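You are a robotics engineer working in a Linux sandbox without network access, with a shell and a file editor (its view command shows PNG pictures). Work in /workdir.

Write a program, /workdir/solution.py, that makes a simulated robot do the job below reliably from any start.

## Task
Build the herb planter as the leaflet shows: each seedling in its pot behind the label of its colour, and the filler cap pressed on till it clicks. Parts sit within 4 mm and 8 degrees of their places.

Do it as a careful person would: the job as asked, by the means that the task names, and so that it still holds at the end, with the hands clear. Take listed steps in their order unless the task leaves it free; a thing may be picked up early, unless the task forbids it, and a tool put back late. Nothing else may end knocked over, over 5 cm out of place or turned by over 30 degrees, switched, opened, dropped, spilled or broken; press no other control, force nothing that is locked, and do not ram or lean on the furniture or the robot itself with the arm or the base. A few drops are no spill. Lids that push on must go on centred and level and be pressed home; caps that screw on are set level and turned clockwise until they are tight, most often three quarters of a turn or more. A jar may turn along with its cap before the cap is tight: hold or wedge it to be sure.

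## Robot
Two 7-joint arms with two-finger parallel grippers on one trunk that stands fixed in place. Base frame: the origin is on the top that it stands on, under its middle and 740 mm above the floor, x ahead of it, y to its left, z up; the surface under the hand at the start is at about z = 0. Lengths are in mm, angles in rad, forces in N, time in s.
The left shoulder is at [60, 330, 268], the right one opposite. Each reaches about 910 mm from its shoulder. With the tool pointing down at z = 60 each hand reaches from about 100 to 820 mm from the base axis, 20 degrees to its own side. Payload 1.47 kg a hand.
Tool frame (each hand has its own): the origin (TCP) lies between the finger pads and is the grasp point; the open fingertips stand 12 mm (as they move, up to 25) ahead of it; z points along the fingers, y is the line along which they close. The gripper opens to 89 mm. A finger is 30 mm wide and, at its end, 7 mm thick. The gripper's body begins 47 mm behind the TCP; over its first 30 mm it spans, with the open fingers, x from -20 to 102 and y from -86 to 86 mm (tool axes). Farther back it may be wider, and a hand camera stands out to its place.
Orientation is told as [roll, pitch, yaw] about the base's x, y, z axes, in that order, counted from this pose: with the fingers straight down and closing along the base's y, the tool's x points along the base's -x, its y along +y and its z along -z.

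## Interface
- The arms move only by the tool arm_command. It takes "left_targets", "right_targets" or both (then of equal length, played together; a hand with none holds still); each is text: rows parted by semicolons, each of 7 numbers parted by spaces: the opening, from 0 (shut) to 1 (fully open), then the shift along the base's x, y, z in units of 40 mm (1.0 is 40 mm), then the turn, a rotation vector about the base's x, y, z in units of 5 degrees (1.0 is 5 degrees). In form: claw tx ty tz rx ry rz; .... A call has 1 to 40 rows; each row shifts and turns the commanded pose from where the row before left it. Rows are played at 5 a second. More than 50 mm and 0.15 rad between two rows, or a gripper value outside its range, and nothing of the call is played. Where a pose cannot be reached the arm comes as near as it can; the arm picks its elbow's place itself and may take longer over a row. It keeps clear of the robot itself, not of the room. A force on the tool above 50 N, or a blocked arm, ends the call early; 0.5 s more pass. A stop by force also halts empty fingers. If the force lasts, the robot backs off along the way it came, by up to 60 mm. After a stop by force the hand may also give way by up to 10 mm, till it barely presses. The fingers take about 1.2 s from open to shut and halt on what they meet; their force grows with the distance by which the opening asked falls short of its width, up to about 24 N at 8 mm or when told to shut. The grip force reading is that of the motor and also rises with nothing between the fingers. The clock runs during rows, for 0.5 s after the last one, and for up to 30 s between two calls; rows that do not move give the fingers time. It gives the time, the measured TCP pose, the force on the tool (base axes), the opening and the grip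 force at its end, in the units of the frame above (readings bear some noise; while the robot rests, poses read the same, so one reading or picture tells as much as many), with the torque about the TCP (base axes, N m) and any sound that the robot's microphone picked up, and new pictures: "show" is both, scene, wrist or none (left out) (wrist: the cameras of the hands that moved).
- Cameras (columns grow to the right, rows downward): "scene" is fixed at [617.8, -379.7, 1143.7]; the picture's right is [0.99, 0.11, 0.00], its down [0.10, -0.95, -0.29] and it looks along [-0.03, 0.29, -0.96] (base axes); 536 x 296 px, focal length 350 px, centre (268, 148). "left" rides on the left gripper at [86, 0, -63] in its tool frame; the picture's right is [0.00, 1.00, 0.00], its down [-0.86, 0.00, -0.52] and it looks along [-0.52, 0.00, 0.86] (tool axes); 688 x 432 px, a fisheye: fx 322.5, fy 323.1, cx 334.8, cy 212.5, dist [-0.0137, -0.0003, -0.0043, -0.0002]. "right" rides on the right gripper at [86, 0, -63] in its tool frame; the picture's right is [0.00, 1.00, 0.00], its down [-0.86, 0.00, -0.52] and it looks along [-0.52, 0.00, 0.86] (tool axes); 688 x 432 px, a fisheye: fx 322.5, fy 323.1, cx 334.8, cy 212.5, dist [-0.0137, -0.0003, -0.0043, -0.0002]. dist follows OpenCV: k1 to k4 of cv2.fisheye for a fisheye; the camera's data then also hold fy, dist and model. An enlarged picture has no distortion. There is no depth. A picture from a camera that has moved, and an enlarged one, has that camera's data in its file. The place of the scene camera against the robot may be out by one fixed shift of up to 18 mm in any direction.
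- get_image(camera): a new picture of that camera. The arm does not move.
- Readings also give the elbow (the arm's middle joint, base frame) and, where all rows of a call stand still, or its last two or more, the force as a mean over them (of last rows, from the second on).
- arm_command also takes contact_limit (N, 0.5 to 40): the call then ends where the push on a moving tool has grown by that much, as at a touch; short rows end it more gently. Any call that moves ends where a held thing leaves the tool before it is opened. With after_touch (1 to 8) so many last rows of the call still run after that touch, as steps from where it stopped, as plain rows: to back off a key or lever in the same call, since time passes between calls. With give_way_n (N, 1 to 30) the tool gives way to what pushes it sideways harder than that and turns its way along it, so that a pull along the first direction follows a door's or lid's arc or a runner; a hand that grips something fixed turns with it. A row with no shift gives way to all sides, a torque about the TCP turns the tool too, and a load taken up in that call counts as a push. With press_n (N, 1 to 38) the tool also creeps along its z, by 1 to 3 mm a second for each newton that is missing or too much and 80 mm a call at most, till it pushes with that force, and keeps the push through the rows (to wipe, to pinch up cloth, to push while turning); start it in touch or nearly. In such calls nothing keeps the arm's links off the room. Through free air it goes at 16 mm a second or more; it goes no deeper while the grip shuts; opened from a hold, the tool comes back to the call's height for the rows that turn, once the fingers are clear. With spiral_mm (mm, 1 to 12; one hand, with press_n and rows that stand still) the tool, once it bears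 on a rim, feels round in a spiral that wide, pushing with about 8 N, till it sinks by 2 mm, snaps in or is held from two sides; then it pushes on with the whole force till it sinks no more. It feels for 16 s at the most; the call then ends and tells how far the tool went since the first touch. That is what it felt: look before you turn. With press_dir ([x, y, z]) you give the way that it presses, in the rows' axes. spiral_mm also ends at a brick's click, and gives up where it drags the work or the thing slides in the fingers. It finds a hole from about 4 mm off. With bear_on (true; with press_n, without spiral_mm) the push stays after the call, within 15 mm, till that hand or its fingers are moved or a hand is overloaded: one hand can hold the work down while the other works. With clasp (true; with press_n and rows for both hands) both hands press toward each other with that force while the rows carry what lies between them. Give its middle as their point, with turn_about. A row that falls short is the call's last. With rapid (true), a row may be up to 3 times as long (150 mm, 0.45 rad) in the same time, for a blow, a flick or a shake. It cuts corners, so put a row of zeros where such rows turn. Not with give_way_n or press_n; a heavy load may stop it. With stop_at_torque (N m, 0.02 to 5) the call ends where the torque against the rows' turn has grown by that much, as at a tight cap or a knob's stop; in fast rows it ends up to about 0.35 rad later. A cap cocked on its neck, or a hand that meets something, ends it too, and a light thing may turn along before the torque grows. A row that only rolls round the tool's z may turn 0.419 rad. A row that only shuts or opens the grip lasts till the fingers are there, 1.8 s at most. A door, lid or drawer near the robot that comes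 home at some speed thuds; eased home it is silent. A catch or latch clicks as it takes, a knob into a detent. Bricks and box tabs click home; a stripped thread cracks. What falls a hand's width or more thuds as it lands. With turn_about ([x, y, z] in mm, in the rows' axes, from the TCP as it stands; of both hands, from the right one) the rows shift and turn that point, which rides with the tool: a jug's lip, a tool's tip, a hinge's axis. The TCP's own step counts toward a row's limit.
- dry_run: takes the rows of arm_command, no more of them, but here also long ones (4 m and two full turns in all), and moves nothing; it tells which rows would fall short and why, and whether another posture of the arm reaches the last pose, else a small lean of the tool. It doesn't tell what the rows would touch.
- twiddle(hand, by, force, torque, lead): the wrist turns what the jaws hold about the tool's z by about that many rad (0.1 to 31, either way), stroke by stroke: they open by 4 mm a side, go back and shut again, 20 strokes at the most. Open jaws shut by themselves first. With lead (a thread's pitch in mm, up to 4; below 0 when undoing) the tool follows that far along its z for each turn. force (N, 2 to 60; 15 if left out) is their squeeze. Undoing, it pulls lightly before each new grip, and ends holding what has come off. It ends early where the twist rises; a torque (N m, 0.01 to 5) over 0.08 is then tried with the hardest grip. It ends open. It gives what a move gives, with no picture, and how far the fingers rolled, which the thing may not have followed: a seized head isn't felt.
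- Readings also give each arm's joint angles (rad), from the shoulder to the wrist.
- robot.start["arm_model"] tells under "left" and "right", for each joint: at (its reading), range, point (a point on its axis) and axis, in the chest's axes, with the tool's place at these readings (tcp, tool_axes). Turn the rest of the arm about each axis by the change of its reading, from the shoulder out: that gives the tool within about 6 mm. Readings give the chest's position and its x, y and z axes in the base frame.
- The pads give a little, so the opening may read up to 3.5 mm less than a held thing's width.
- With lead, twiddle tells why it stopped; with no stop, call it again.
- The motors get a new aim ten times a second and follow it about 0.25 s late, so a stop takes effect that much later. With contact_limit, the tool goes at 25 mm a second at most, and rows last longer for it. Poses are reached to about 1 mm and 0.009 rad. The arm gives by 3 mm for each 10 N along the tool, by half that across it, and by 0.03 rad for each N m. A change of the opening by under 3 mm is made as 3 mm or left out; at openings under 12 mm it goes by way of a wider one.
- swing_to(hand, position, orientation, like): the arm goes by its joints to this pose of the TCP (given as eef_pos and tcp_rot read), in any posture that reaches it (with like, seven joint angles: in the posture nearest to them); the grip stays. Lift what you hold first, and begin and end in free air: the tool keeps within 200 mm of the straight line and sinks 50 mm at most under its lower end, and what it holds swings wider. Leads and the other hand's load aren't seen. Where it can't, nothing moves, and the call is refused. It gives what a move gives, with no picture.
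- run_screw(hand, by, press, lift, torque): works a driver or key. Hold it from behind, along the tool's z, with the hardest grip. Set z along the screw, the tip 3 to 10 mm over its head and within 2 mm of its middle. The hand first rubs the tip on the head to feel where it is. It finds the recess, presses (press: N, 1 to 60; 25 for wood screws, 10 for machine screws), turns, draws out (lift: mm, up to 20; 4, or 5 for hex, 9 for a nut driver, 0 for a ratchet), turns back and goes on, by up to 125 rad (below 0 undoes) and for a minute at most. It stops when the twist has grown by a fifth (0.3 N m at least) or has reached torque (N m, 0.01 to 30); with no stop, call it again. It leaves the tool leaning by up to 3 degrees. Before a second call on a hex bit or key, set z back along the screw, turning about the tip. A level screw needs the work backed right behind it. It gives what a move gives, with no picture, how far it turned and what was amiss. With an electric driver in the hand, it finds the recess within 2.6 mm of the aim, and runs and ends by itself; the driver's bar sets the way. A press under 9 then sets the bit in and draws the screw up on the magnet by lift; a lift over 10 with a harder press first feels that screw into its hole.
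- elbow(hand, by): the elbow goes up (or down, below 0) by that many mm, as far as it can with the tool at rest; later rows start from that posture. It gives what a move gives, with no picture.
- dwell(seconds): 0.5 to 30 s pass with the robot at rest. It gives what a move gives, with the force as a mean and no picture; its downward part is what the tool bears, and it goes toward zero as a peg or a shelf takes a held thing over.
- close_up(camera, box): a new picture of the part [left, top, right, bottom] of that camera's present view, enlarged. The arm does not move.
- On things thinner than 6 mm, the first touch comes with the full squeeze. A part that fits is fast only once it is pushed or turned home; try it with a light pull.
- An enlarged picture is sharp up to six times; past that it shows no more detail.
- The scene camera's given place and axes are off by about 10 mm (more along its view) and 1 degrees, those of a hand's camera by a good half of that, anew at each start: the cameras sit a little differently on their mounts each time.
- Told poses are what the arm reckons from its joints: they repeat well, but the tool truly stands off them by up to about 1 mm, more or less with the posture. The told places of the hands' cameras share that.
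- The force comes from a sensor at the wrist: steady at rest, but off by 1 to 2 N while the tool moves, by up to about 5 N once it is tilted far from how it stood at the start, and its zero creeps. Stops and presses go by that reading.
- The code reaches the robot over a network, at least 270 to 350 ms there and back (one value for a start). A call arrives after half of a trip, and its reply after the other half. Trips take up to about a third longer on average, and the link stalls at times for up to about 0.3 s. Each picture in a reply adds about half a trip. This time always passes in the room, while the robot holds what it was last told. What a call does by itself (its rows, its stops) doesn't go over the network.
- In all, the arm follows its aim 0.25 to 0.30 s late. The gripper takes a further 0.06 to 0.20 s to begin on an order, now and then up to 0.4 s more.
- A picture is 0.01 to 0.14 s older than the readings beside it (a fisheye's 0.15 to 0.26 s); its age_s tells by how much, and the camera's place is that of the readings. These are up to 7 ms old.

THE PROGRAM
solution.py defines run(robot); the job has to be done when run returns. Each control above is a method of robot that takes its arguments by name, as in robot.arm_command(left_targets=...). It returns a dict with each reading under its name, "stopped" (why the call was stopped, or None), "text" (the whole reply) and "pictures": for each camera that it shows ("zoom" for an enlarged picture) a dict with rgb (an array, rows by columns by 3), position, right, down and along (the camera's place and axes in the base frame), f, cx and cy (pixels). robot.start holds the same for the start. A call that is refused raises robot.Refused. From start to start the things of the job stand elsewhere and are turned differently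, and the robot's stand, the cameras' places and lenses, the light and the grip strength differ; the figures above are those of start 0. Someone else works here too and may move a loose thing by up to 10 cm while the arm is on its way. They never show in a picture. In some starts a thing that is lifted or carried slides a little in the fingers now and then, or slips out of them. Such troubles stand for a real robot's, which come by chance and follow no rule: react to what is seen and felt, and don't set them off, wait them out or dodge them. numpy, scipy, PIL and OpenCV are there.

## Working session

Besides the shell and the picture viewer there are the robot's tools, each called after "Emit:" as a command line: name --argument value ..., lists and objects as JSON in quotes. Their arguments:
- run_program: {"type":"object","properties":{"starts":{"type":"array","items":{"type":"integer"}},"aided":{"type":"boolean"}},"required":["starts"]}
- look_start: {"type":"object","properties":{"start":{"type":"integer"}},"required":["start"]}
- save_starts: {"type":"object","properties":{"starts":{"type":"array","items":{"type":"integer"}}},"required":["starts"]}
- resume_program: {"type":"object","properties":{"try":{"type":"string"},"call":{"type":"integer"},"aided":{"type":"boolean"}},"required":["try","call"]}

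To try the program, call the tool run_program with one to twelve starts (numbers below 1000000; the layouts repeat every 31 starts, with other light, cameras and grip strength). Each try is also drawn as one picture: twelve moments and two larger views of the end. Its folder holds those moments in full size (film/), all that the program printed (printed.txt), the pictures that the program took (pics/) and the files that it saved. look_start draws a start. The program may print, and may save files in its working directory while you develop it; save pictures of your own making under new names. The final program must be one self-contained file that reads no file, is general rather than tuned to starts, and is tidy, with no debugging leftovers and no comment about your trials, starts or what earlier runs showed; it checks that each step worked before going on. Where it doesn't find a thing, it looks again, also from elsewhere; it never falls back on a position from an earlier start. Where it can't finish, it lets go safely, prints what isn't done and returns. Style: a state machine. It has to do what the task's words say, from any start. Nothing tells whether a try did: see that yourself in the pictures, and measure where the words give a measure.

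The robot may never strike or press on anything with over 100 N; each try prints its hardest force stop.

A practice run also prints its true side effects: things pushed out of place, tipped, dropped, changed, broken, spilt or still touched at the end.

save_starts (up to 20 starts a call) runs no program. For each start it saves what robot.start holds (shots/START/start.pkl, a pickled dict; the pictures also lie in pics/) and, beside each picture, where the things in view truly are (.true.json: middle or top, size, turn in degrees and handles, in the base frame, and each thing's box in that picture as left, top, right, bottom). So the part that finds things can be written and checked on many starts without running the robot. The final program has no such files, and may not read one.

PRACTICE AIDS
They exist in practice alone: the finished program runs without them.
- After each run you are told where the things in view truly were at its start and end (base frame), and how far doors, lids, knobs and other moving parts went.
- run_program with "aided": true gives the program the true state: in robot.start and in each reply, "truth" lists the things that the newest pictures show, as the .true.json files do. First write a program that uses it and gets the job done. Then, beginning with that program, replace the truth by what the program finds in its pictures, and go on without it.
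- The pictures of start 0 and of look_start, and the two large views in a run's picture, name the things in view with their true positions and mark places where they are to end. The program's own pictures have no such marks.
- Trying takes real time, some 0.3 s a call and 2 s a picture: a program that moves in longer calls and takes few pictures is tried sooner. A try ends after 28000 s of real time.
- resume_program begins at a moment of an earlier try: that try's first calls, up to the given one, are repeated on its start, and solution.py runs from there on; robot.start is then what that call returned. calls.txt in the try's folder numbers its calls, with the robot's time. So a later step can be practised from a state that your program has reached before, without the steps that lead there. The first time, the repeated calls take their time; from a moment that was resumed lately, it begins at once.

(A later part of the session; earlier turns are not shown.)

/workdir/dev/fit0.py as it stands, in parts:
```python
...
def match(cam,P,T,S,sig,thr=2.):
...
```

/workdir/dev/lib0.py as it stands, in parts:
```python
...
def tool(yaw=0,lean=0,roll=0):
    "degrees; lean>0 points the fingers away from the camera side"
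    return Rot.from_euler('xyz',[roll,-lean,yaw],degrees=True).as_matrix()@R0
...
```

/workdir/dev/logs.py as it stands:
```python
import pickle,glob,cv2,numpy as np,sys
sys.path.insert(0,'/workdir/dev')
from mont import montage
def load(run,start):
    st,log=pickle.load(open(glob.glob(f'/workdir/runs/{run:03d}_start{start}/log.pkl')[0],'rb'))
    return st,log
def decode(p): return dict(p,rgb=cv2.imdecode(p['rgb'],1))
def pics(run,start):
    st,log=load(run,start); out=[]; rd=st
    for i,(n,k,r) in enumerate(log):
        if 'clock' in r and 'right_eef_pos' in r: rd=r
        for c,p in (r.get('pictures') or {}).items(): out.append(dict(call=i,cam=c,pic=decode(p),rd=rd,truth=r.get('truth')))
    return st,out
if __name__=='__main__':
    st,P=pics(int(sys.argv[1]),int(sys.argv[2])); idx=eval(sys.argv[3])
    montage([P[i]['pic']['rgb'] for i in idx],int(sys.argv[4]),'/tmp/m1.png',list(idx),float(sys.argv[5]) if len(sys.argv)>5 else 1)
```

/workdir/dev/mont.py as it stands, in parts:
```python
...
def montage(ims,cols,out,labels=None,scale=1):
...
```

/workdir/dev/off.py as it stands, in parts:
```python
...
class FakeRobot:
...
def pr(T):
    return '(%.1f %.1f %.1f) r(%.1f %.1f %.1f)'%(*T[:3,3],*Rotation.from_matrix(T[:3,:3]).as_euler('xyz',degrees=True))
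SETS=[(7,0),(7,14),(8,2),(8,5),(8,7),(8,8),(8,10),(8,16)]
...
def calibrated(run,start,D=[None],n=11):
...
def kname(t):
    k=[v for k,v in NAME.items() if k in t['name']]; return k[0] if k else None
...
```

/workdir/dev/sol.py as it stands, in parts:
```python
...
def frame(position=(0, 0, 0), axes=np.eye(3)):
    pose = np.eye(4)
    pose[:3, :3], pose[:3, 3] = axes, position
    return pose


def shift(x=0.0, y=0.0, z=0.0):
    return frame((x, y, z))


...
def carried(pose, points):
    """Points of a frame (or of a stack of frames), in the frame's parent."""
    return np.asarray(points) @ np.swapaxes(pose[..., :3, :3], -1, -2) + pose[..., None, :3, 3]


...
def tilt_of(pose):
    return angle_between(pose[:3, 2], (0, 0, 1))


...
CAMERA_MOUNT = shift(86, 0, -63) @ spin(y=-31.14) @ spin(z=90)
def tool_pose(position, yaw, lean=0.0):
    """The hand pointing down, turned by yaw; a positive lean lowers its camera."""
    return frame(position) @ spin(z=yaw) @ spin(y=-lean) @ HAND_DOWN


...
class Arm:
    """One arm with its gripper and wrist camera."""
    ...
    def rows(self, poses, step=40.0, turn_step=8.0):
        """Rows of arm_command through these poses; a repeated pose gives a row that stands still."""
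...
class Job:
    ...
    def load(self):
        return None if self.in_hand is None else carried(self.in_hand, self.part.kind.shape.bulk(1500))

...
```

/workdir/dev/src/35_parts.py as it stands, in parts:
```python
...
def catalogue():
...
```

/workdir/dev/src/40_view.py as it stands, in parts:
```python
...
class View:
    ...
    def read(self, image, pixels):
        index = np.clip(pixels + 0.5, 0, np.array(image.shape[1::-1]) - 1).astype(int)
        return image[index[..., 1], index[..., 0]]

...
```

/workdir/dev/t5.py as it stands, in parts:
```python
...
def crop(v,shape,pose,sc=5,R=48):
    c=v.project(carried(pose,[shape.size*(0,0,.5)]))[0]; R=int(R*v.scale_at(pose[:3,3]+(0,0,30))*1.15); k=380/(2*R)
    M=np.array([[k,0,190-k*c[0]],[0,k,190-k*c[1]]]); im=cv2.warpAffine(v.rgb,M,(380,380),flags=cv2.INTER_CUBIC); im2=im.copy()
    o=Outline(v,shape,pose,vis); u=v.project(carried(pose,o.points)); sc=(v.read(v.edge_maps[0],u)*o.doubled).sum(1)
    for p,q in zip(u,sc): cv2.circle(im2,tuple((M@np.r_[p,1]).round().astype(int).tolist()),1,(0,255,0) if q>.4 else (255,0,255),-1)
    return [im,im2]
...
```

View /workdir/runs/003_start0/pics/001_zoom.png

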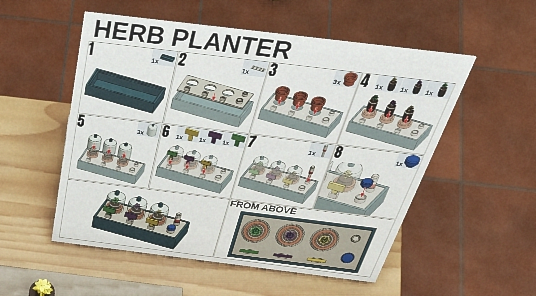

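```bash
cd /workdir/dev; cat > held.py <<'E'
from off import *
import re
run,start=int(sys.argv[1]),int(sys.argv[2])
st,P=pics(run,start)
tr=open(glob.glob(f'/workdir/runs/{run:03d}_start{start}/trace.txt')[0]).read().split('\n')
kind=None;ref=None;last=None
for l in tr:
    m=re.match(r'\[ *(\d+) +\d+s p(\d+)\] (.*)',l)
    if not m: continue
    p=int(m[2])-1; t=m[3]
    if t.startswith('plan ') or t.startswith('detour'):
        kind=re.match(r'(?:plan|detour \w+) ([a-z ]+?) (\[|cost)',t)[1]; ref=None; print(t[:60])
    if t.startswith('in hand'):
        q=P[p]; pic=q['pic']; ax=np.array([pic['right'],pic['down'],pic['along']]).T; tool=frame(pic['position'],ax)@inv(CAMERA_MOUNT)
        T=[x for x in q['truth'] if kname(x)==kind]
        if not T: print('  p',p,'none',t); continue
        x=min(T,key=lambda x:norm(x['centre']-tool[:3,3])); c=carried(inv(tool),[x['centre']])[0]
        print('  p%d truth in tool %s tilt %s tooltilt %.1f | %s'%(p,c.round(1),x['tilt'],180-tilt_of(tool),t[8:]))
E
python3 held.py 9 11 | awk 'NR<22 || NR>44'; python3 held.py 9 7 | head -70
```

```text
plan trough [430. -96.  34.] cost 0.0 w 11 take (430.1 -146.
  p13 truth in tool [ -4.3 -50.2  25.5] tilt 5 tooltilt 2.0 | (-0.0 1.5 -5.3) r(2.5 0.1 -0.1) E0.78 C0.80 w 11.5 27.2
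  p14 truth in tool [ -4.5 -47.5  34.4] tilt 7 tooltilt 3.9 | (0.5 -2.2 -24.8) r(1.9 0.2 0.0) E0.64 C0.76 w 14.0 28.0
  p15 truth in tool [ -4.3 -47.6  34.7] tilt 10 tooltilt 1.7 | (1.0 -2.3 -25.8) r(1.8 0.1 0.0) E0.61 C0.72 w 14.0 27.9
  p16 truth in tool [ -4.6 -47.5  34.4] tilt 10 tooltilt 1.9 | (0.1 -2.4 -26.0) r(1.8 0.2 0.1) E0.60 C0.72 w 14.0 28.0
  p17 truth in tool [ -4.3 -48.   34.5] tilt 10 tooltilt 1.9 | (-1.1 -2.4 -26.0) r(1.8 0.2 0.1) E0.60 C0.71 w 14.0 27.7
  p18 truth in tool [ -4.2 -48.3  34.9] tilt 10 tooltilt 1.9 | (-1.4 -2.4 -26.2) r(1.8 0.2 0.1) E0.61 C0.73 w 14.0 27.9
plan deck [430.  41.  32.] cost 0.1 w 28 take (440.0 55.4 42
  p22 truth in tool [-14.8  -9.9  10.5] tilt 0 tooltilt 0.4 | (0.2 -0.4 -0.4) r(0.1 0.2 -0.2) E0.78 C0.79 w 27.7 27.6
  p23 truth in tool [-15.4  -9.8  10.6] tilt 0 tooltilt 0.4 | (0.2 -0.4 -0.5) r(0.1 0.2 -0.2) E0.80 C0.82 w 27.7 28.4
  p24 truth in tool [-14.7  -9.6  10.6] tilt 1 tooltilt 0.7 | (0.2 -0.3 -0.5) r(0.2 0.2 -0.2) E0.69 C0.81 w 27.7 27.9
  p25 truth in tool [-14.7  -9.4  10.6] tilt 1 tooltilt 0.6 | (0.2 -0.3 -0.4) r(0.2 0.2 -0.1) E0.68 C0.81 w 27.7 28.5
  p26 truth in tool [-15.1  -9.9  10. ] tilt 0 tooltilt 0.7 | (0.2 -0.4 -0.5) r(0.1 0.2 -0.1) E0.80 C0.84 w 27.7 28.0
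plan pot [225.  71.  30.] cost 0.6 w 49 take (226.6 72.8 63.
  p30 truth in tool [ 3.3  0.  33.8] tilt 1 tooltilt 9.6 | (0.3 -0.4 -0.1) r(-0.4 -0.2 0.0) E0.70 C0.84 w 48.7 27.2
  p31 truth in tool [ 3.6  0.5 33.4] tilt 1 tooltilt 9.8 | (-1.0 -1.7 -4.0) r(1.5 -2.3 -0.0) E0.57 C0.86 w 48.7 27.3
  p32 truth in tool [ 3.3  0.8 33.5] tilt 3 tooltilt 12.5 | (-1.1 -1.7 -4.1) r(1.4 -2.3 -0.0) E0.55 C0.84 w 48.7 26.5
plan pot [216. -22.  20.] cost 0.2 w 49 take (214.6 -21.8 50
plan pot [225. -24.  29.] cost 0.1 w 49 take (224.5 -23.9 60
  p37 truth in tool [ 0.1  0.5 30.8] tilt 0 tooltilt 0.7 | (0.3 -0.0 0.5) r(-0.1 0.3 -0.0) E0.70 C0.81 w 48.7 27.4
  p38 truth in tool [ 0.1  0.2 30.5] tilt 1 tooltilt 0.2 | (0.5 0.2 0.8) r(-0.1 0.1 -0.0) E0.67 C0.87 w 48.7 26.8
  p64 truth in tool [ 2.5 -0.1 32.5] tilt 3 tooltilt 12.3 | (-1.9 -2.3 -2.9) r(1.7 -1.8 -0.0) E0.61 C0.88 w 48.7 27.4
plan green seedling [620. -23.  44.] cost 0.9 w 32 take (620
  p68 truth in tool [ 1.  -0.1 23.8] tilt 0 tooltilt 0.4 | (-1.8 -2.0 -3.5) r(2.8 -2.4 -0.0) E0.58 C0.47 w 29.7 1.9
  p69 truth in tool [ 0.3  0.2 23.5] tilt 4 tooltilt 3.8 | (-3.8 -3.7 -8.3) r(2.6 -2.2 -0.0) E0.61 C0.53 w 29.7 1.8
  p70 truth in tool [ 0.4  0.1 23.8] tilt 3 tooltilt 3.2 | (-4.0 -3.8 -9.5) r(3.2 -2.7 -0.1) E0.60 C0.58 w 29.7 1.7
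  p71 truth in tool [-0.1  0.4 24.3] tilt 5 tooltilt 4.4 | (-4.2 -3.7 -10.4) r(3.8 -3.1 -0.1) E0.57 C0.54 w 29.7 1.3
  p72 truth in tool [-1.7  0.4 19.9] tilt 3 tooltilt 4.8 | (-1.7 -1.9 -5.7) r(10.1 -10.2 -0.9) E0.53 C0.34 w 29.7 1.4
plan trough [ 398. -188.   33.] cost 0.7 w 11 take (446.3 -1
  p13 truth in tool [ 0.8 50.4 20.1] tilt 4 tooltilt 3.9 | (-0.0 0.5 -1.1) r(0.1 -0.1 0.1) E0.81 C0.95 w 11.2 27.6
  p14 truth in tool [ 0.9 50.9 20.7] tilt 1 tooltilt 0.2 | (0.0 0.3 -1.0) r(-0.3 -0.1 0.1) E0.85 C0.96 w 11.2 28.3
  p15 truth in tool [ 0.8 50.3 20.6] tilt 1 tooltilt 0.7 | (0.0 0.1 -0.9) r(-0.5 -0.0 0.1) E0.84 C0.96 w 11.2 28.1
plan deck [430.  41.  32.] cost 0.2 w 28 take (440.1 55.0 42
  p19 truth in tool [-15.  -10.4   9.5] tilt 0 tooltilt 0.6 | (0.1 -1.2 0.1) r(0.3 0.2 0.1) E0.76 C0.81 w 27.5 27.9
  p20 truth in tool [-15.7  -9.    9.4] tilt 0 tooltilt 0.5 | (-0.0 -1.3 0.1) r(0.2 0.1 0.1) E0.79 C0.80 w 27.5 28.2
  p21 truth in tool [-16.2  -9.3   9.3] tilt 1 tooltilt 0.8 | (-0.1 -1.2 0.1) r(0.2 0.1 0.1) E0.78 C0.80 w 27.5 27.7
plan pot [225.  71.  29.] cost 0.1 w 49 take (224.8 71.1 60.
  p25 truth in tool [-0.7 -0.4 30.2] tilt 0 tooltilt 0.2 | (-0.1 -0.4 0.7) r(-0.3 -0.1 0.0) E0.70 C0.86 w 48.8 27.2
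  p26 truth in tool [-0.3  1.3 30.4] tilt 0 tooltilt 0.3 | (0.1 -0.3 0.8) r(-0.2 -0.4 -0.0) E0.65 C0.86 w 48.8 27.0
  p27 truth in tool [-0.5  1.1 30.5] tilt 1 tooltilt 0.8 | (0.1 -0.2 0.8) r(-0.1 -0.4 -0.0) E0.63 C0.89 w 48.8 26.6
plan pot [225. -24.  30.] cost 0.1 w 49 take (224.8 -23.5 61
  p31 truth in tool [-0.3  0.2 30.2] tilt 0 tooltilt 0.5 | (-0.6 -0.7 0.2) r(-0.3 0.4 -0.0) E0.71 C0.88 w 48.8 26.9
  p32 truth in tool [-1.   1.4 30.1] tilt 1 tooltilt 0.3 | (-0.4 -0.5 0.3) r(0.1 0.2 -0.0) E0.65 C0.94 w 48.8 26.8
  p33 truth in tool [-0.7  0.2 30.7] tilt 1 tooltilt 0.4 | (-0.3 -0.4 0.3) r(0.1 0.1 -0.0) E0.64 C0.89 w 48.8 26.7
  p34 truth in tool [-0.6  0.3 30.5] tilt 1 tooltilt 0.4 | (-0.4 -0.4 0.3) r(0.1 0.2 -0.0) E0.65 C0.92 w 48.8 27.0
  p35 truth in tool [-1.2  1.  30.4] tilt 1 tooltilt 0.4 | (-0.3 -0.4 0.4) r(0.1 0.2 -0.0) E0.66 C0.93 w 48.8 26.9
  p36 truth in tool [-0.7  0.4 30. ] tilt 1 tooltilt 0.4 | (-0.4 -0.4 0.3) r(0.1 0.2 -0.0) E0.66 C0.91 w 48.8 27.7
plan pot [ 225. -118.   31.] cost 0.5 w 49 take (226.6 -116.
  p40 truth in tool [ 2.8 -0.2 32.6] tilt 0 tooltilt 9.8 | (-0.3 -0.6 0.2) r(-0.4 -0.4 0.0) E0.71 C0.88 w 48.8 27.3
  p41 truth in tool [ 2.9  1.  33.2] tilt 1 tooltilt 10.5 | (-1.6 -1.8 -3.9) r(1.9 -2.4 -0.0) E0.57 C0.90 w 48.8 26.8
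  p42 truth in tool [ 3.2  0.9 32.7] tilt 4 tooltilt 13.4 | (-1.7 -1.8 -4.0) r(1.9 -2.4 -0.1) E0.58 C0.91 w 48.8 27.0
  p43 truth in tool [ 2.3  1.  32.7] tilt 4 tooltilt 13.4 | (-1.8 -2.0 -4.0) r(1.7 -2.3 -0.0) E0.58 C0.89 w 48.8 26.8
  p44 truth in tool [ 2.8  0.9 32.3] tilt 4 tooltilt 13.4 | (-1.8 -2.0 -4.1) r(1.8 -2.3 -0.0) E0.58 C0.89 w 48.8 26.9
  p45 truth in tool [ 2.8  0.8 32.1] tilt 4 tooltilt 13.4 | (-1.7 -2.0 -4.0) r(1.7 -2.4 -0.0) E0.59 C0.89 w 48.8 27.0
  p46 truth in tool [ 2.9  1.  33.1] tilt 4 tooltilt 13.4 | (-1.8 -2.0 -4.1) r(1.7 -2.3 -0.0) E0.58 C0.89 w 48.8 27.8
  p47 truth in tool [ 3.   0.9 32.6] tilt 4 tooltilt 13.4 | (-1.8 -2.0 -4.0) r(1.8 -2.3 -0.0) E0.58 C0.89 w 48.8 27.0
  p48 truth in tool [ 2.2  0.7 33.3] tilt 4 tooltilt 13.3 | (-1.8 -2.0 -4.1) r(1.7 -2.3 -0.0) E0.57 C0.89 w 48.8 27.1
  p49 truth in tool [ 2.7  0.1 33. ] tilt 4 tooltilt 13.3 | (-1.7 -2.0 -4.0) r(1.7 -2.3 -0.0) E0.59 C0.89 w 48.8 27.0
  p50 truth in tool [ 2.8  0.3 32.5] tilt 4 tooltilt 13.3 | (-1.7 -2.0 -3.9) r(1.7 -2.4 -0.0) E0.56 C0.90 w 48.8 27.3
  p51 truth in tool [ 2.6  1.2 32.5] tilt 3 tooltilt 13.0 | (-1.8 -2.1 -4.0) r(1.6 -2.4 -0.0) E0.58 C0.89 w 48.8 27.5
  p52 truth in tool [ 2.   0.7 32.3] tilt 4 tooltilt 13.4 | (-1.7 -2.1 -4.0) r(1.6 -2.5 -0.0) E0.58 C0.90 w 48.8 27.4
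  p53 truth in tool [ 2.3  0.3 33.2] tilt 4 tooltilt 13.3 | (-1.7 -2.1 -3.9) r(1.6 -2.4 -0.0) E0.58 C0.89 w 48.8 26.8
  p54 truth in tool [ 2.   0.6 32.8] tilt 4 tooltilt 13.3 | (-1.7 -2.1 -3.9) r(1.6 -2.4 -0.0) E0.57 C0.89 w 48.8 27.2
  p55 truth in tool [ 2.3  0.6 32.7] tilt 4 tooltilt 13.4 | (-1.6 -2.0 -3.8) r(1.8 -2.5 -0.1) E0.56 C0.89 w 48.8 26.9
  p56 truth in tool [ 2.2  0.5 32.6] tilt 4 tooltilt 13.4 | (-1.7 -2.0 -3.8) r(1.7 -2.5 -0.1) E0.58 C0.90 w 48.8 26.6
  p57 truth in tool [ 2.   0.3 32.1] tilt 4 tooltilt 13.4 | (-1.7 -2.0 -3.8) r(1.8 -2.5 -0.1) E0.58 C0.89 w 48.8 27.3
  p58 truth in tool [ 2.3  0.7 32.8] tilt 4 tooltilt 13.4 | (-1.7 -2.0 -3.8) r(1.8 -2.5 -0.1) E0.57 C0.88 w 48.8 26.7
  p59 truth in tool [ 2.1  0.7 32.2] tilt 4 tooltilt 13.4 | (-1.6 -2.0 -3.8) r(1.7 -2.5 -0.1) E0.58 C0.88 w 48.8 27.0
  p60 truth in tool [ 2.   0.3 32.6] tilt 4 tooltilt 13.4 | (-2.2 -2.4 -3.9) r(1.3 -2.0 -0.0) E0.55 C0.89 w 48.8 26.8
  p61 truth in tool [ 2.6  0.2 32.3] tilt 4 tooltilt 12.6 | (-2.1 -2.4 -3.9) r(1.3 -2.0 -0.0) E0.56 C0.89 w 48.8 27.2
  p62 truth in tool [ 2.4  1.  32.8] tilt 5 tooltilt 13.1 | (-2.6 -2.9 -4.0) r(0.6 -1.4 -0.0) E0.55 C0.87 w 48.8 27.0
  p63 truth in tool [ 1.9  0.6 32.6] tilt 3 tooltilt 11.6 | (-2.5 -2.8 -4.0) r(0.8 -1.4 -0.0) E0.58 C0.89 w 48.8 26.5
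  p64 truth in tool [ 2.1  0.7 32.2] tilt 4 tooltilt 12.3 | (-2.5 -2.8 -4.0) r(0.8 -1.3 -0.0) E0.57 C0.88 w 48.8 26.6
  p65 truth in tool [ 1.8  0.4 32.1] tilt 4 tooltilt 11.9 | (-2.4 -2.8 -4.0) r(0.8 -1.4 -0.0) E0.58 C0.89 w 48.8 26.8
  p66 truth in tool [ 2.2  0.1 32.9] tilt 4 tooltilt 11.9 | (-2.5 -2.8 -3.9) r(0.9 -1.3 -0.0) E0.57 C0.90 w 48.8 27.3
  p67 truth in tool [ 2.2  0.9 32.4] tilt 4 tooltilt 12.0 | (-2.5 -2.8 -3.9) r(0.9 -1.4 -0.0) E0.59 C0.89 w 48.8 27.2
  p68 truth in tool [ 2.5  0.5 32.5] tilt 4 tooltilt 11.9 | (-2.6 -2.8 -3.9) r(0.9 -1.3 -0.0) E0.58 C0.86 w 48.8 26.8
  p69 truth in tool [ 2.2  0.5 32.2] tilt 4 tooltilt 11.9 | (-2.5 -2.8 -3.9) r(0.8 -1.4 -0.0) E0.58 C0.87 w 48.8 26.6
  p70 truth in tool [ 2.3  0.7 31.9] tilt 4 tooltilt 12.3 | (-2.5 -2.8 -3.9) r(0.9 -1.3 -0.0) E0.57 C0.89 w 48.8 27.0
  p71 truth in tool [ 2.2  0.7 33.1] tilt 4 tooltilt 11.9 | (-2.5 -2.8 -3.9) r(0.9 -1.4 -0.0) E0.57 C0.89 w 48.8 27.2
  p72 truth in tool [ 2.3  0.8 33.2] tilt 4 tooltilt 12.3 | (-2.4 -2.8 -3.9) r(0.8 -1.5 -0.0) E0.58 C0.88 w 48.8 26.7
  p73 truth in tool [ 2.4  0.9 32.3] tilt 4 tooltilt 12.2 | (-2.8 -3.0 -3.9) r(0.5 -1.1 -0.0) E0.57 C0.88 w 48.8 27.0
  p74 truth in tool [ 2.   0.  32.1] tilt 4 tooltilt 11.5 | (-2.8 -3.0 -3.9) r(0.6 -1.1 -0.0) E0.58 C0.89 w 48.8 26.3
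plan green seedling [619. -24.  44.] cost 0.4 w 32 take (619
  p78 truth in tool [ 0.   0.2 23. ] tilt 0 tooltilt 0.2 | (-1.0 -2.4 -1.8) r(0.4 -0.4 -0.0) E0.64 C0.49 w 29.6 0.7
  p79 truth in tool [-0.4  1.5 23.1] tilt 1 tooltilt 1.0 | (-1.9 -3.5 -4.6) r(1.3 -1.0 -0.0) E0.53 C0.62 w 29.6 1.1
  p80 truth in tool [-0.3  0.8 22.8] tilt 2 tooltilt 2.0 | (-2.5 -4.1 -7.0) r(2.4 -1.6 -0.0) E0.58 C0.58 w 29.6 1.3
  p81 truth in tool [-0.   1.1 22.8] tilt 3 tooltilt 3.1 | (-2.7 -4.5 -7.8) r(2.7 -1.8 -0.0) E0.60 C0.57 w 29.6 1.0
  p82 truth in tool [ 0.1  1.3 22.9] tilt 4 tooltilt 3.5 | (-2.7 -4.6 -8.1) r(2.8 -1.9 -0.1) E0.58 C0.52 w 29.6 1.0
  p83 truth in tool [-0.5  0.6 23.7] tilt 4 tooltilt 3.5 | (-2.8 -4.7 -8.3) r(2.8 -1.8 -0.1) E0.59 C0.51 w 29.6 1.3
plan purple seedling [ 619. -119.   44.] cost 0.4 w 32 take 
  p87 truth in tool [-0.6 -0.4 24.4] tilt 1 tooltilt 0.3 | (-7.9 -2.6 -14.0) r(0.4 -5.1 -0.1) E0.74 C0.46 w 28.8 2.0
  p88 truth in tool [-0.2  0.2 24.3] tilt 5 tooltilt 5.5 | (-7.9 -2.5 -14.3) r(0.4 -5.5 -0.1) E0.58 C0.52 w 28.8 1.6
  p89 truth in tool [ 0.8  0.1 24.2] tilt 5 tooltilt 5.6 | (-7.7 -2.5 -14.3) r(0.4 -5.7 -0.1) E0.65 C0.52 w 28.8 1.8
  p90 truth in tool [-1.6  0.6 21.4] tilt 0 tooltilt 6.0 | (-5.0 -1.7 -10.3) r(2.1 -12.5 -0.4) E0.50 C0.32 w 28.8 1.7
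detour right purple seedling cost 7.0 w 32 take (381.8 -298.
detour right purple seedling cost 7.2 w 32 take (381.5 -298.
  p98 truth in tool [ 5.   0.8 16. ] tilt 107 tooltilt 17.8 | (0.1 -0.1 2.1) r(0.3 2.4 0.0) E0.62 C0.92 w 29.1 1.4Exception ignored on flushing sys.stdout:
BrokenPipeError: [Errno 32] Broken pipe
```

```bash
cd /workdir/dev; cat > t6.py <<'E'
from off import *
from t5 import crop
K=catalogue()
def refine_run(run,start):
    return calibrated(run,start)
if __name__=='__main__':
    arms,V,m=calibrated(9,11); print(pr(arms['right'].mount_error))
    ims=[]
    # pot: true in-hand from the grasp
    take=tool_pose((226.8,72.8,63.5),-135,10)
    for name,k,c in(('pot',30,(3.3,0,33.7)),('pot',31,(3.3,0,33.7)),('green seedling',68,(.5,0,23.8)),('green seedling',69,(.5,0,23.8))):
        S=K[name].shape; v=V[k]
        R=frame(axes=(inv(V[30 if name=='pot' else 68].tool))[:3,:3])
        P=v.tool@shift(*c)@R@shift(z=-S.size[2]/2)
        ims+=crop(v,S,P,R=40)
    montage(ims,4,'/tmp/m1.png')
E
python3 t6.py
```

```text
(1.9 -3.2 -4.8) r(-0.4 -0.6 -0.5)
```

View /tmp/m1.png

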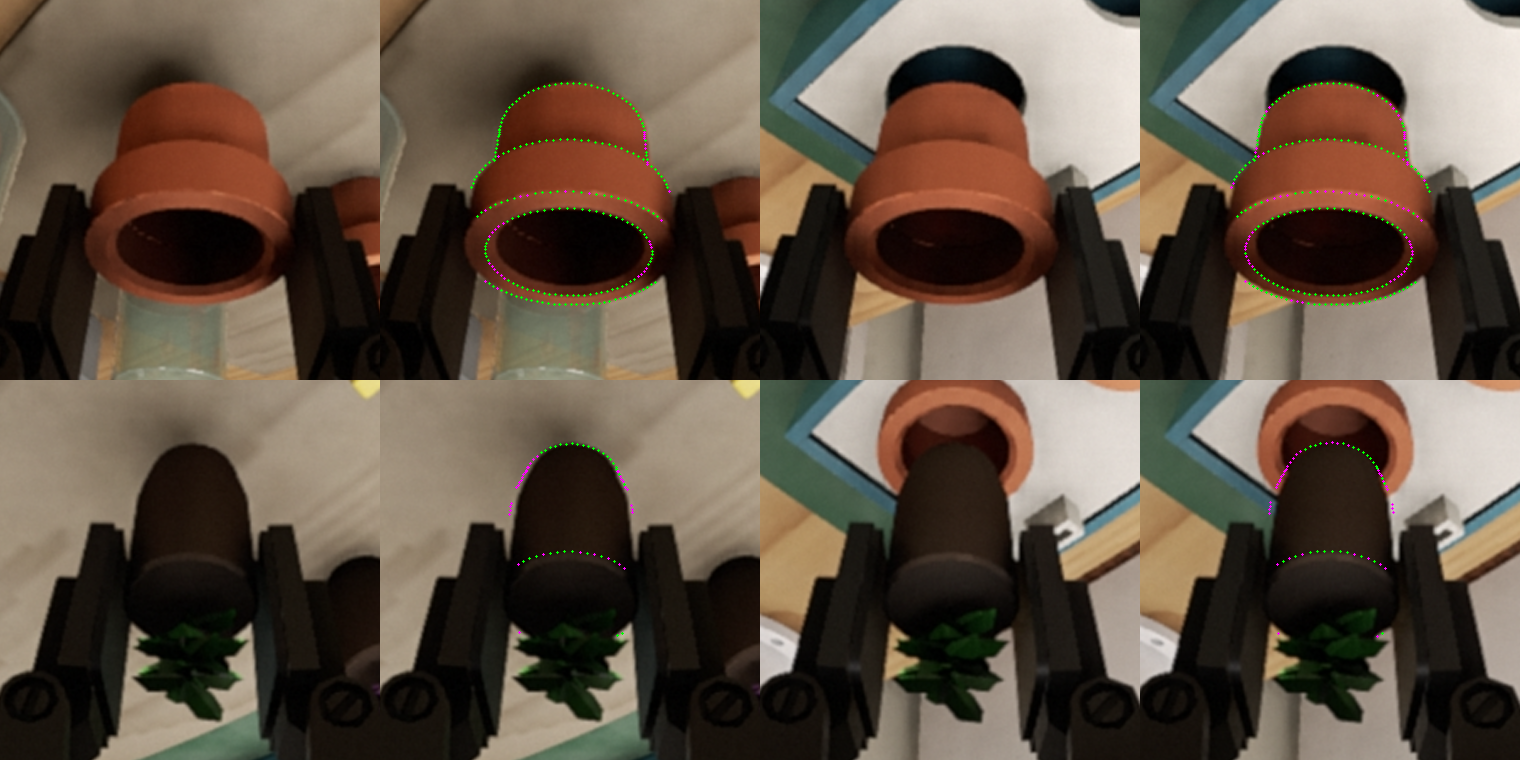

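```bash
cd /workdir/dev; cat > t7.py <<'E'
from off import *
for start in (11,7):
    st,log=load(9,start); cmd=None; out=[]
    pos=None; rows=[]
    for i,(n,k,r) in enumerate(log):
        if n=='swing_to': cmd=None
        if n=='arm_command' and 'right_targets' in k:
            R=np.array([[float(x) for x in row.split()] for row in k['right_targets'].split(';')])
            now=np.array(r['right_eef_pos']); rot=Rotation.from_euler('xyz',r['right_tcp_rot'])
            if cmd is not None and not r['stopped']:
                cmd=cmd+R[:,1:4].sum(0)*40
                for q in R: crot=Rotation.from_rotvec(q[4:]*5,degrees=True)*crot
                rows.append((i,R[:,1:4].sum(0)*40,now-cmd,now-pos-R[:,1:4].sum(0)*40,(rot*crot.inv()).as_rotvec(degrees=True)))
            else: cmd=now.copy(); crot=rot; rows.append((i,None))
            pos=now
        if n=='get_image' and cmd is not None:
            p=r['pictures']['right']; tool=frame(p['position'],np.array([p['right'],p['down'],p['along']]).T)@inv(CAMERA_MOUNT)
            rows[-1]=rows[-1]+(tool[:3,3]-pos,)
    if start==11:
        for r in rows[18:75]: print(*r)
    d=np.array([r[3] for r in rows if r[1] is not None and len(r)>3]); print('step err sd',d.std(0),'lag1',[np.corrcoef(d[1:,j],d[:-1,j])[0,1].round(2) for j in range(3)])
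E
python3 t7.py
```

```text
46 [  -5.51 -185.83  -20.65] [ 0.35  1.12 -0.2 ] [1.01 0.93 1.05] [0.36 0.17 0.06] [-0.4   0.47 -0.21]
48 [ 0.02 -5.2  10.06] [ 0.73  1.71 -1.16] [ 0.38  0.6  -0.96] [ 0.16 -0.02 -0.31] [-0.39  0.2  -0.08]
50 [ 0.01 -0.45  1.84] [ 0.22  0.97 -1.3 ] [-0.51 -0.75 -0.14] [ 0.23  0.14 -0.21] [-0.19  0.4  -0.26]
52 [-0.56  0.51  0.56] [ 0.48  0.86 -1.66] [ 0.26 -0.11 -0.36] [ 0.25  0.24 -0.15] [-0.19  0.49 -0.36]
54 [-1.43  0.01  0.52] [ 0.81  1.05 -1.38] [0.33 0.19 0.28] [0.27 0.35 0.04] [-0.18  0.05  0.21]
56 [-0.68  0.19 -0.76] [ 0.4   0.85 -1.42] [-0.42 -0.19 -0.04] [0.28 0.43 0.03]
57 [ 0.    0.   -8.26] [ 0.2   0.95 -1.15] [-0.2   0.1   0.26] [0.39 0.43 0.14]
58 [0. 0. 0.] [ 0.4   0.65 -1.35] [ 0.2 -0.3 -0.2] [-0.01  0.2  -0.26]
59 [ 0.  0. 70.] [-0.3   1.15 -1.25] [-0.7  0.5  0.1] [ 0.1   0.15 -0.32] [-0.13 -0.   -0.11]
62 [ 14.16 391.51  -9.04] [ 0.24  1.55 -0.81] [0.54 0.39 0.44] [-0.25  0.14 -0.07] [-0.25  0.5   0.04]
64 [ -0.17  -0.53 -50.61] [-0.09  1.17 -1.5 ] [-0.33 -0.37 -0.69] [-0.05  0.34 -0.29] [-0.25  0.55  0.19]
66 [0.28 0.49 0.  ] [-0.37  0.78 -1.3 ] [-0.28 -0.39  0.2 ] [-0.35  0.2   0.  ]
67 [  0.     0.   -34.45] [-0.17  1.18 -0.55] [0.2  0.4  0.75] [-0.23  0.2   0.  ]
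68 [0. 0. 0.] [-0.17  0.98 -0.75] [ 0.  -0.2 -0.2] [-0.23  0.2   0.  ]
69 [ 0.  0. 20.] [-0.47  1.08 -0.85] [-0.3  0.1 -0.1] [-0.23  0.2   0.  ] [-0.12  0.63 -0.03]
71 [  -4.55 -326.05   12.06] [ 0.09  1.43 -0.32] [0.55 0.35 0.54] [-0.38  0.11 -0.06] [-0.28  0.81 -0.41]
73 [ -3.21  -5.76 -10.52] [-0.7   1.79 -0.5 ] [-0.79  0.36 -0.18] [-0.29  0.43 -0.07] [-0.41  0.73 -0.03]
75 [ 1.41 -0.92 -0.85] [-0.52  1.31 -0.25] [ 0.19 -0.48  0.25] [-0.12  0.1  -0.13] [-0.26  0.9  -0.  ]
77 [-0.72  0.63 10.62] [-0.2   1.28 -0.77] [ 0.32 -0.03 -0.52] [-0.15  0.23 -0.08] [-0.24  0.88 -0.1 ]
79 None
80 [0. 0. 0.] [-0.4  0.9  0.1] [-0.4  0.9  0.1] [-0.23 -0.    0.11]
81 [ 0.  0. 70.] [-0.8  0.4  0.2] [-0.4 -0.5  0.1] [-0.23 -0.06  0.12] [-0.41  0.45 -0.42]
84 [-206.32  349.55   15.63] [-0.28  0.75 -0.13] [ 0.52  0.35 -0.33] [-0.1   0.45 -0.11] [-0.3   0.5   0.09]
86 [ -0.78  -0.79 -62.35] [-0.3   1.14 -0.68] [-0.02  0.39 -0.55] [-0.26  0.13  0.2 ] [-0.25  0.33 -0.07]
88 [ 0.26 -0.3   0.  ] [-0.35  1.24 -0.58] [-0.06  0.1   0.1 ] [0.09 0.13 0.03]
89 [  0.     0.   -21.94] [ 0.05  1.04 -0.24] [ 0.4  -0.2   0.34] [0.09 0.13 0.03]
90 [0. 0. 0.] [0.05 1.14 0.06] [0.  0.1 0.3] [0.09 0.13 0.03]
91 [ 0.    0.   25.67] [ 0.05  0.74 -0.31] [ 0.   -0.4  -0.37] [-0.47  0.29  0.07] [-0.17  0.56 -0.23]
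93 [ 102.28 -346.75   25.85] [ 0.47  0.7  -0.37] [ 0.42 -0.05 -0.05] [-0.17  0.42  0.24] [-0.22  0.36 -0.34]
95 [ 3.25  2.62 -4.8 ] [0.72 0.47 0.03] [ 0.25 -0.22  0.4 ] [-0.01  0.36  0.32] [-0.54  0.49 -0.07]
97 None
98 [0. 0. 0.] [0.8 0.5 0. ] [0.8 0.5 0. ] [-0.08  0.08 -0.  ]
99 [ 0.  0. 70.] [ 0.5  0.3 -0.3] [-0.3 -0.2 -0.3] [ 0.  0. -0.] [-0.42  0.48 -0.33]
102 [-118.46  250.52  -11.81] [ 0.46  1.48 -0.39] [-0.04  1.18 -0.09] [-0.26  0.12 -0.19] [-0.3   0.37 -0.29]
105 [ 9.95 -3.29  9.52] [ 1.11  1.26 -1.01] [ 0.65 -0.21 -0.62] [-0.16 -0.08 -0.29] [-0.14  0.07  0.08]
107 [ -0.24  -0.03 -61.47] [ 0.94  1.1  -0.43] [-0.16 -0.17  0.57] [-0.17 -0.12 -0.4 ] [-0.24  0.68 -0.11]
109 [0.08 0.4  0.  ] [ 0.87  0.9  -0.23] [-0.08 -0.2   0.2 ] [-0.21 -0.2  -0.33]
110 [  0.     0.   -22.96] [ 0.77  0.6  -0.57] [-0.1  -0.3  -0.34] [-0.25 -0.16 -0.33]
111 [0. 0. 0.] [ 0.77  0.6  -0.57] [0. 0. 0.] [-0.25 -0.16 -0.33]
112 [ 0.    0.   26.63] [ 0.57  0.8  -0.8 ] [-0.2   0.2  -0.23] [-0.25 -0.16 -0.33] [-0.17  0.22 -0.32]
114 [ 173.57 -251.5    25.41] [ 0.6   0.3  -0.71] [ 0.03 -0.5   0.09] [-0.38 -0.14 -0.22] [-0.41  0.21 -0.11]
116 [ 0.35  0.   -9.26] [ 0.26  0.1  -1.05] [-0.35 -0.2  -0.34] [-0.21 -0.33 -0.07] [-0.1   0.42  0.17]
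118 None
119 [0. 0. 0.] [-0.1  0.2  0. ] [-0.1  0.2  0. ] [-0.12  0.45 -0.  ]
120 [ 0.  0. 70.] [-0.5  0.9  0. ] [-0.4  0.7  0. ] [-0.12  0.45 -0.  ] [-0.05  0.48 -0.06]
123 [-171.88  158.88    5.05] [-0.62  0.92 -0.55] [-0.12  0.02 -0.55] [ 0.12  0.16 -0.08] [-0.17  0.16 -0.23]
125 [  0.09  -0.82 -61.98] [-1.01  0.84 -0.37] [-0.39 -0.08  0.18] [ 0.1   0.23 -0.13] [-0.07  0.44 -0.07]
127 [0.54 0.15 0.  ] [-0.45  1.29 -0.57] [ 0.56  0.45 -0.2 ] [ 0.18  0.19 -0.18]
128 [  0.     0.   -22.31] [-0.35  0.99 -0.77] [ 0.1  -0.3  -0.19] [ 0.18  0.19 -0.18]
129 [0. 0. 0.] [-0.35  1.09 -0.57] [0.  0.1 0.2] [ 0.18  0.19 -0.18]
130 [ 0.    0.   26.33] [-0.35  0.99 -0.19] [ 0.   -0.1   0.37] [ 0.18  0.19 -0.18] [-0.27  0.37 -0.51]
132 [ 243.43 -156.12   24.  ] [-1.18  1.01 -0.49] [-0.83  0.02 -0.3 ] [-0.15  0.12 -0.29] [-0.08  0.18 -0.49]
134 [ 4.13  3.17 -4.27] [-1.    1.04 -0.73] [ 0.17  0.03 -0.23] [-0.27  0.41 -0.08] [-0.36  0.51 -0.02]
136 None
137 [ 0.   0.  11.3] [ 0.1 -0.1 -0.4] [ 0.1 -0.1 -0.4] [ 0. -0.  0.]
138 [-0.26  0.08  7.34] [0.36 0.02 0.06] [0.26 0.12 0.46] [ 0.03 -0.19 -0.31] [-0.08  0.24 -0.19]
140 [-0.11 -0.51 -9.22] [-0.13 -0.37 -0.22] [-0.49 -0.39 -0.28] [-0.1  -0.21  0.02] [-0.02  0.29 -0.5 ]
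step err sd [0.39 0.39 0.38] lag1 [np.float64(-0.28), np.float64(-0.34), np.float64(-0.3)]
step err sd [0.36 0.42 0.42] lag1 [np.float64(-0.23), np.float64(-0.41), np.float64(-0.3)]
```

```bash
cd /workdir/dev; cat > t8.py <<'E'
from off import *
for run,start in SETS+[(9,11),(9,7)]:
    st,P=pics(run,start); M=[]
    for p in P:
        a=Arm(FakeRobot(st),p['cam']); a.reading=p['rd']; q=p['pic']
        told=frame(q['position'],Rotation.from_matrix(np.array([q['right'],q['down'],q['along']]).T).as_matrix())
        d=told@inv(CAMERA_MOUNT); e=inv(a.pose)@d; m=inv(a.pose)@told
        M.append(np.r_[e[:3,3],Rotation.from_matrix(e[:3,:3]).as_rotvec(degrees=True),m[:3,3]])
    M=np.array(M); print(start,len(M),M.mean(0),M.std(0)[:6],q['f'],q['cx'],q['cy'])
print(q['position'],q['right'],q['down'],q['along'])
E
python3 t8.py
```

```text
0 11 [ -0.12   0.24  -0.19   0.01  -0.05   0.04  85.93   0.31 -63.11] [0.25 0.32 0.2  0.06 0.07 0.06] 322.5 334.8 212.5
14 11 [ -0.02  -0.32  -0.03   0.     0.03  -0.03  85.94  -0.36 -63.08] [0.25 0.33 0.17 0.04 0.04 0.04] 322.5 334.8 212.5
2 10 [  0.44   0.22   0.19  -0.06   0.01   0.05  86.43   0.23 -62.83] [0.36 0.4  0.27 0.05 0.05 0.04] 322.5 334.8 212.5
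5 10 [ -0.14  -0.38  -0.21   0.02  -0.05   0.09  85.92  -0.23 -63.13] [0.38 0.43 0.3  0.05 0.04 0.1 ] 322.5 334.8 212.5
7 10 [  0.32  -0.61   0.01  -0.01  -0.02   0.08  86.35  -0.5  -62.95] [0.46 0.28 0.23 0.05 0.05 0.04] 322.5 334.8 212.5
8 10 [  0.11  -0.56  -0.01   0.08   0.03  -0.02  86.07  -0.51 -63.06] [0.52 0.51 0.28 0.04 0.08 0.04] 322.5 334.8 212.5
10 10 [  0.09  -0.37   0.14   0.04   0.03   0.01  86.06  -0.31 -62.9 ] [0.41 0.37 0.28 0.04 0.05 0.04] 322.5 334.8 212.5
16 10 [ -0.28   0.06  -0.12   0.03   0.01  -0.01  85.71   0.08 -63.14] [0.3  0.36 0.16 0.05 0.04 0.05] 322.5 334.8 212.5
11 75 [  0.14  -0.33   0.13   0.01   0.09  -0.08  86.04  -0.44 -63.01] [0.31 0.27 0.2  0.13 0.04 0.04] 322.5 334.8 212.5
7 146 [  0.58  -0.52  -0.12   0.03  -0.01   0.1   86.59  -0.34 -63.1 ] [0.33 0.26 0.22 0.05 0.04 0.04] 322.5 334.8 212.5
[ 461.  -371.   269.3] [-0.99 -0.17  0.  ] [-0.15  0.89  0.44] [-0.08  0.43 -0.9 ]
```

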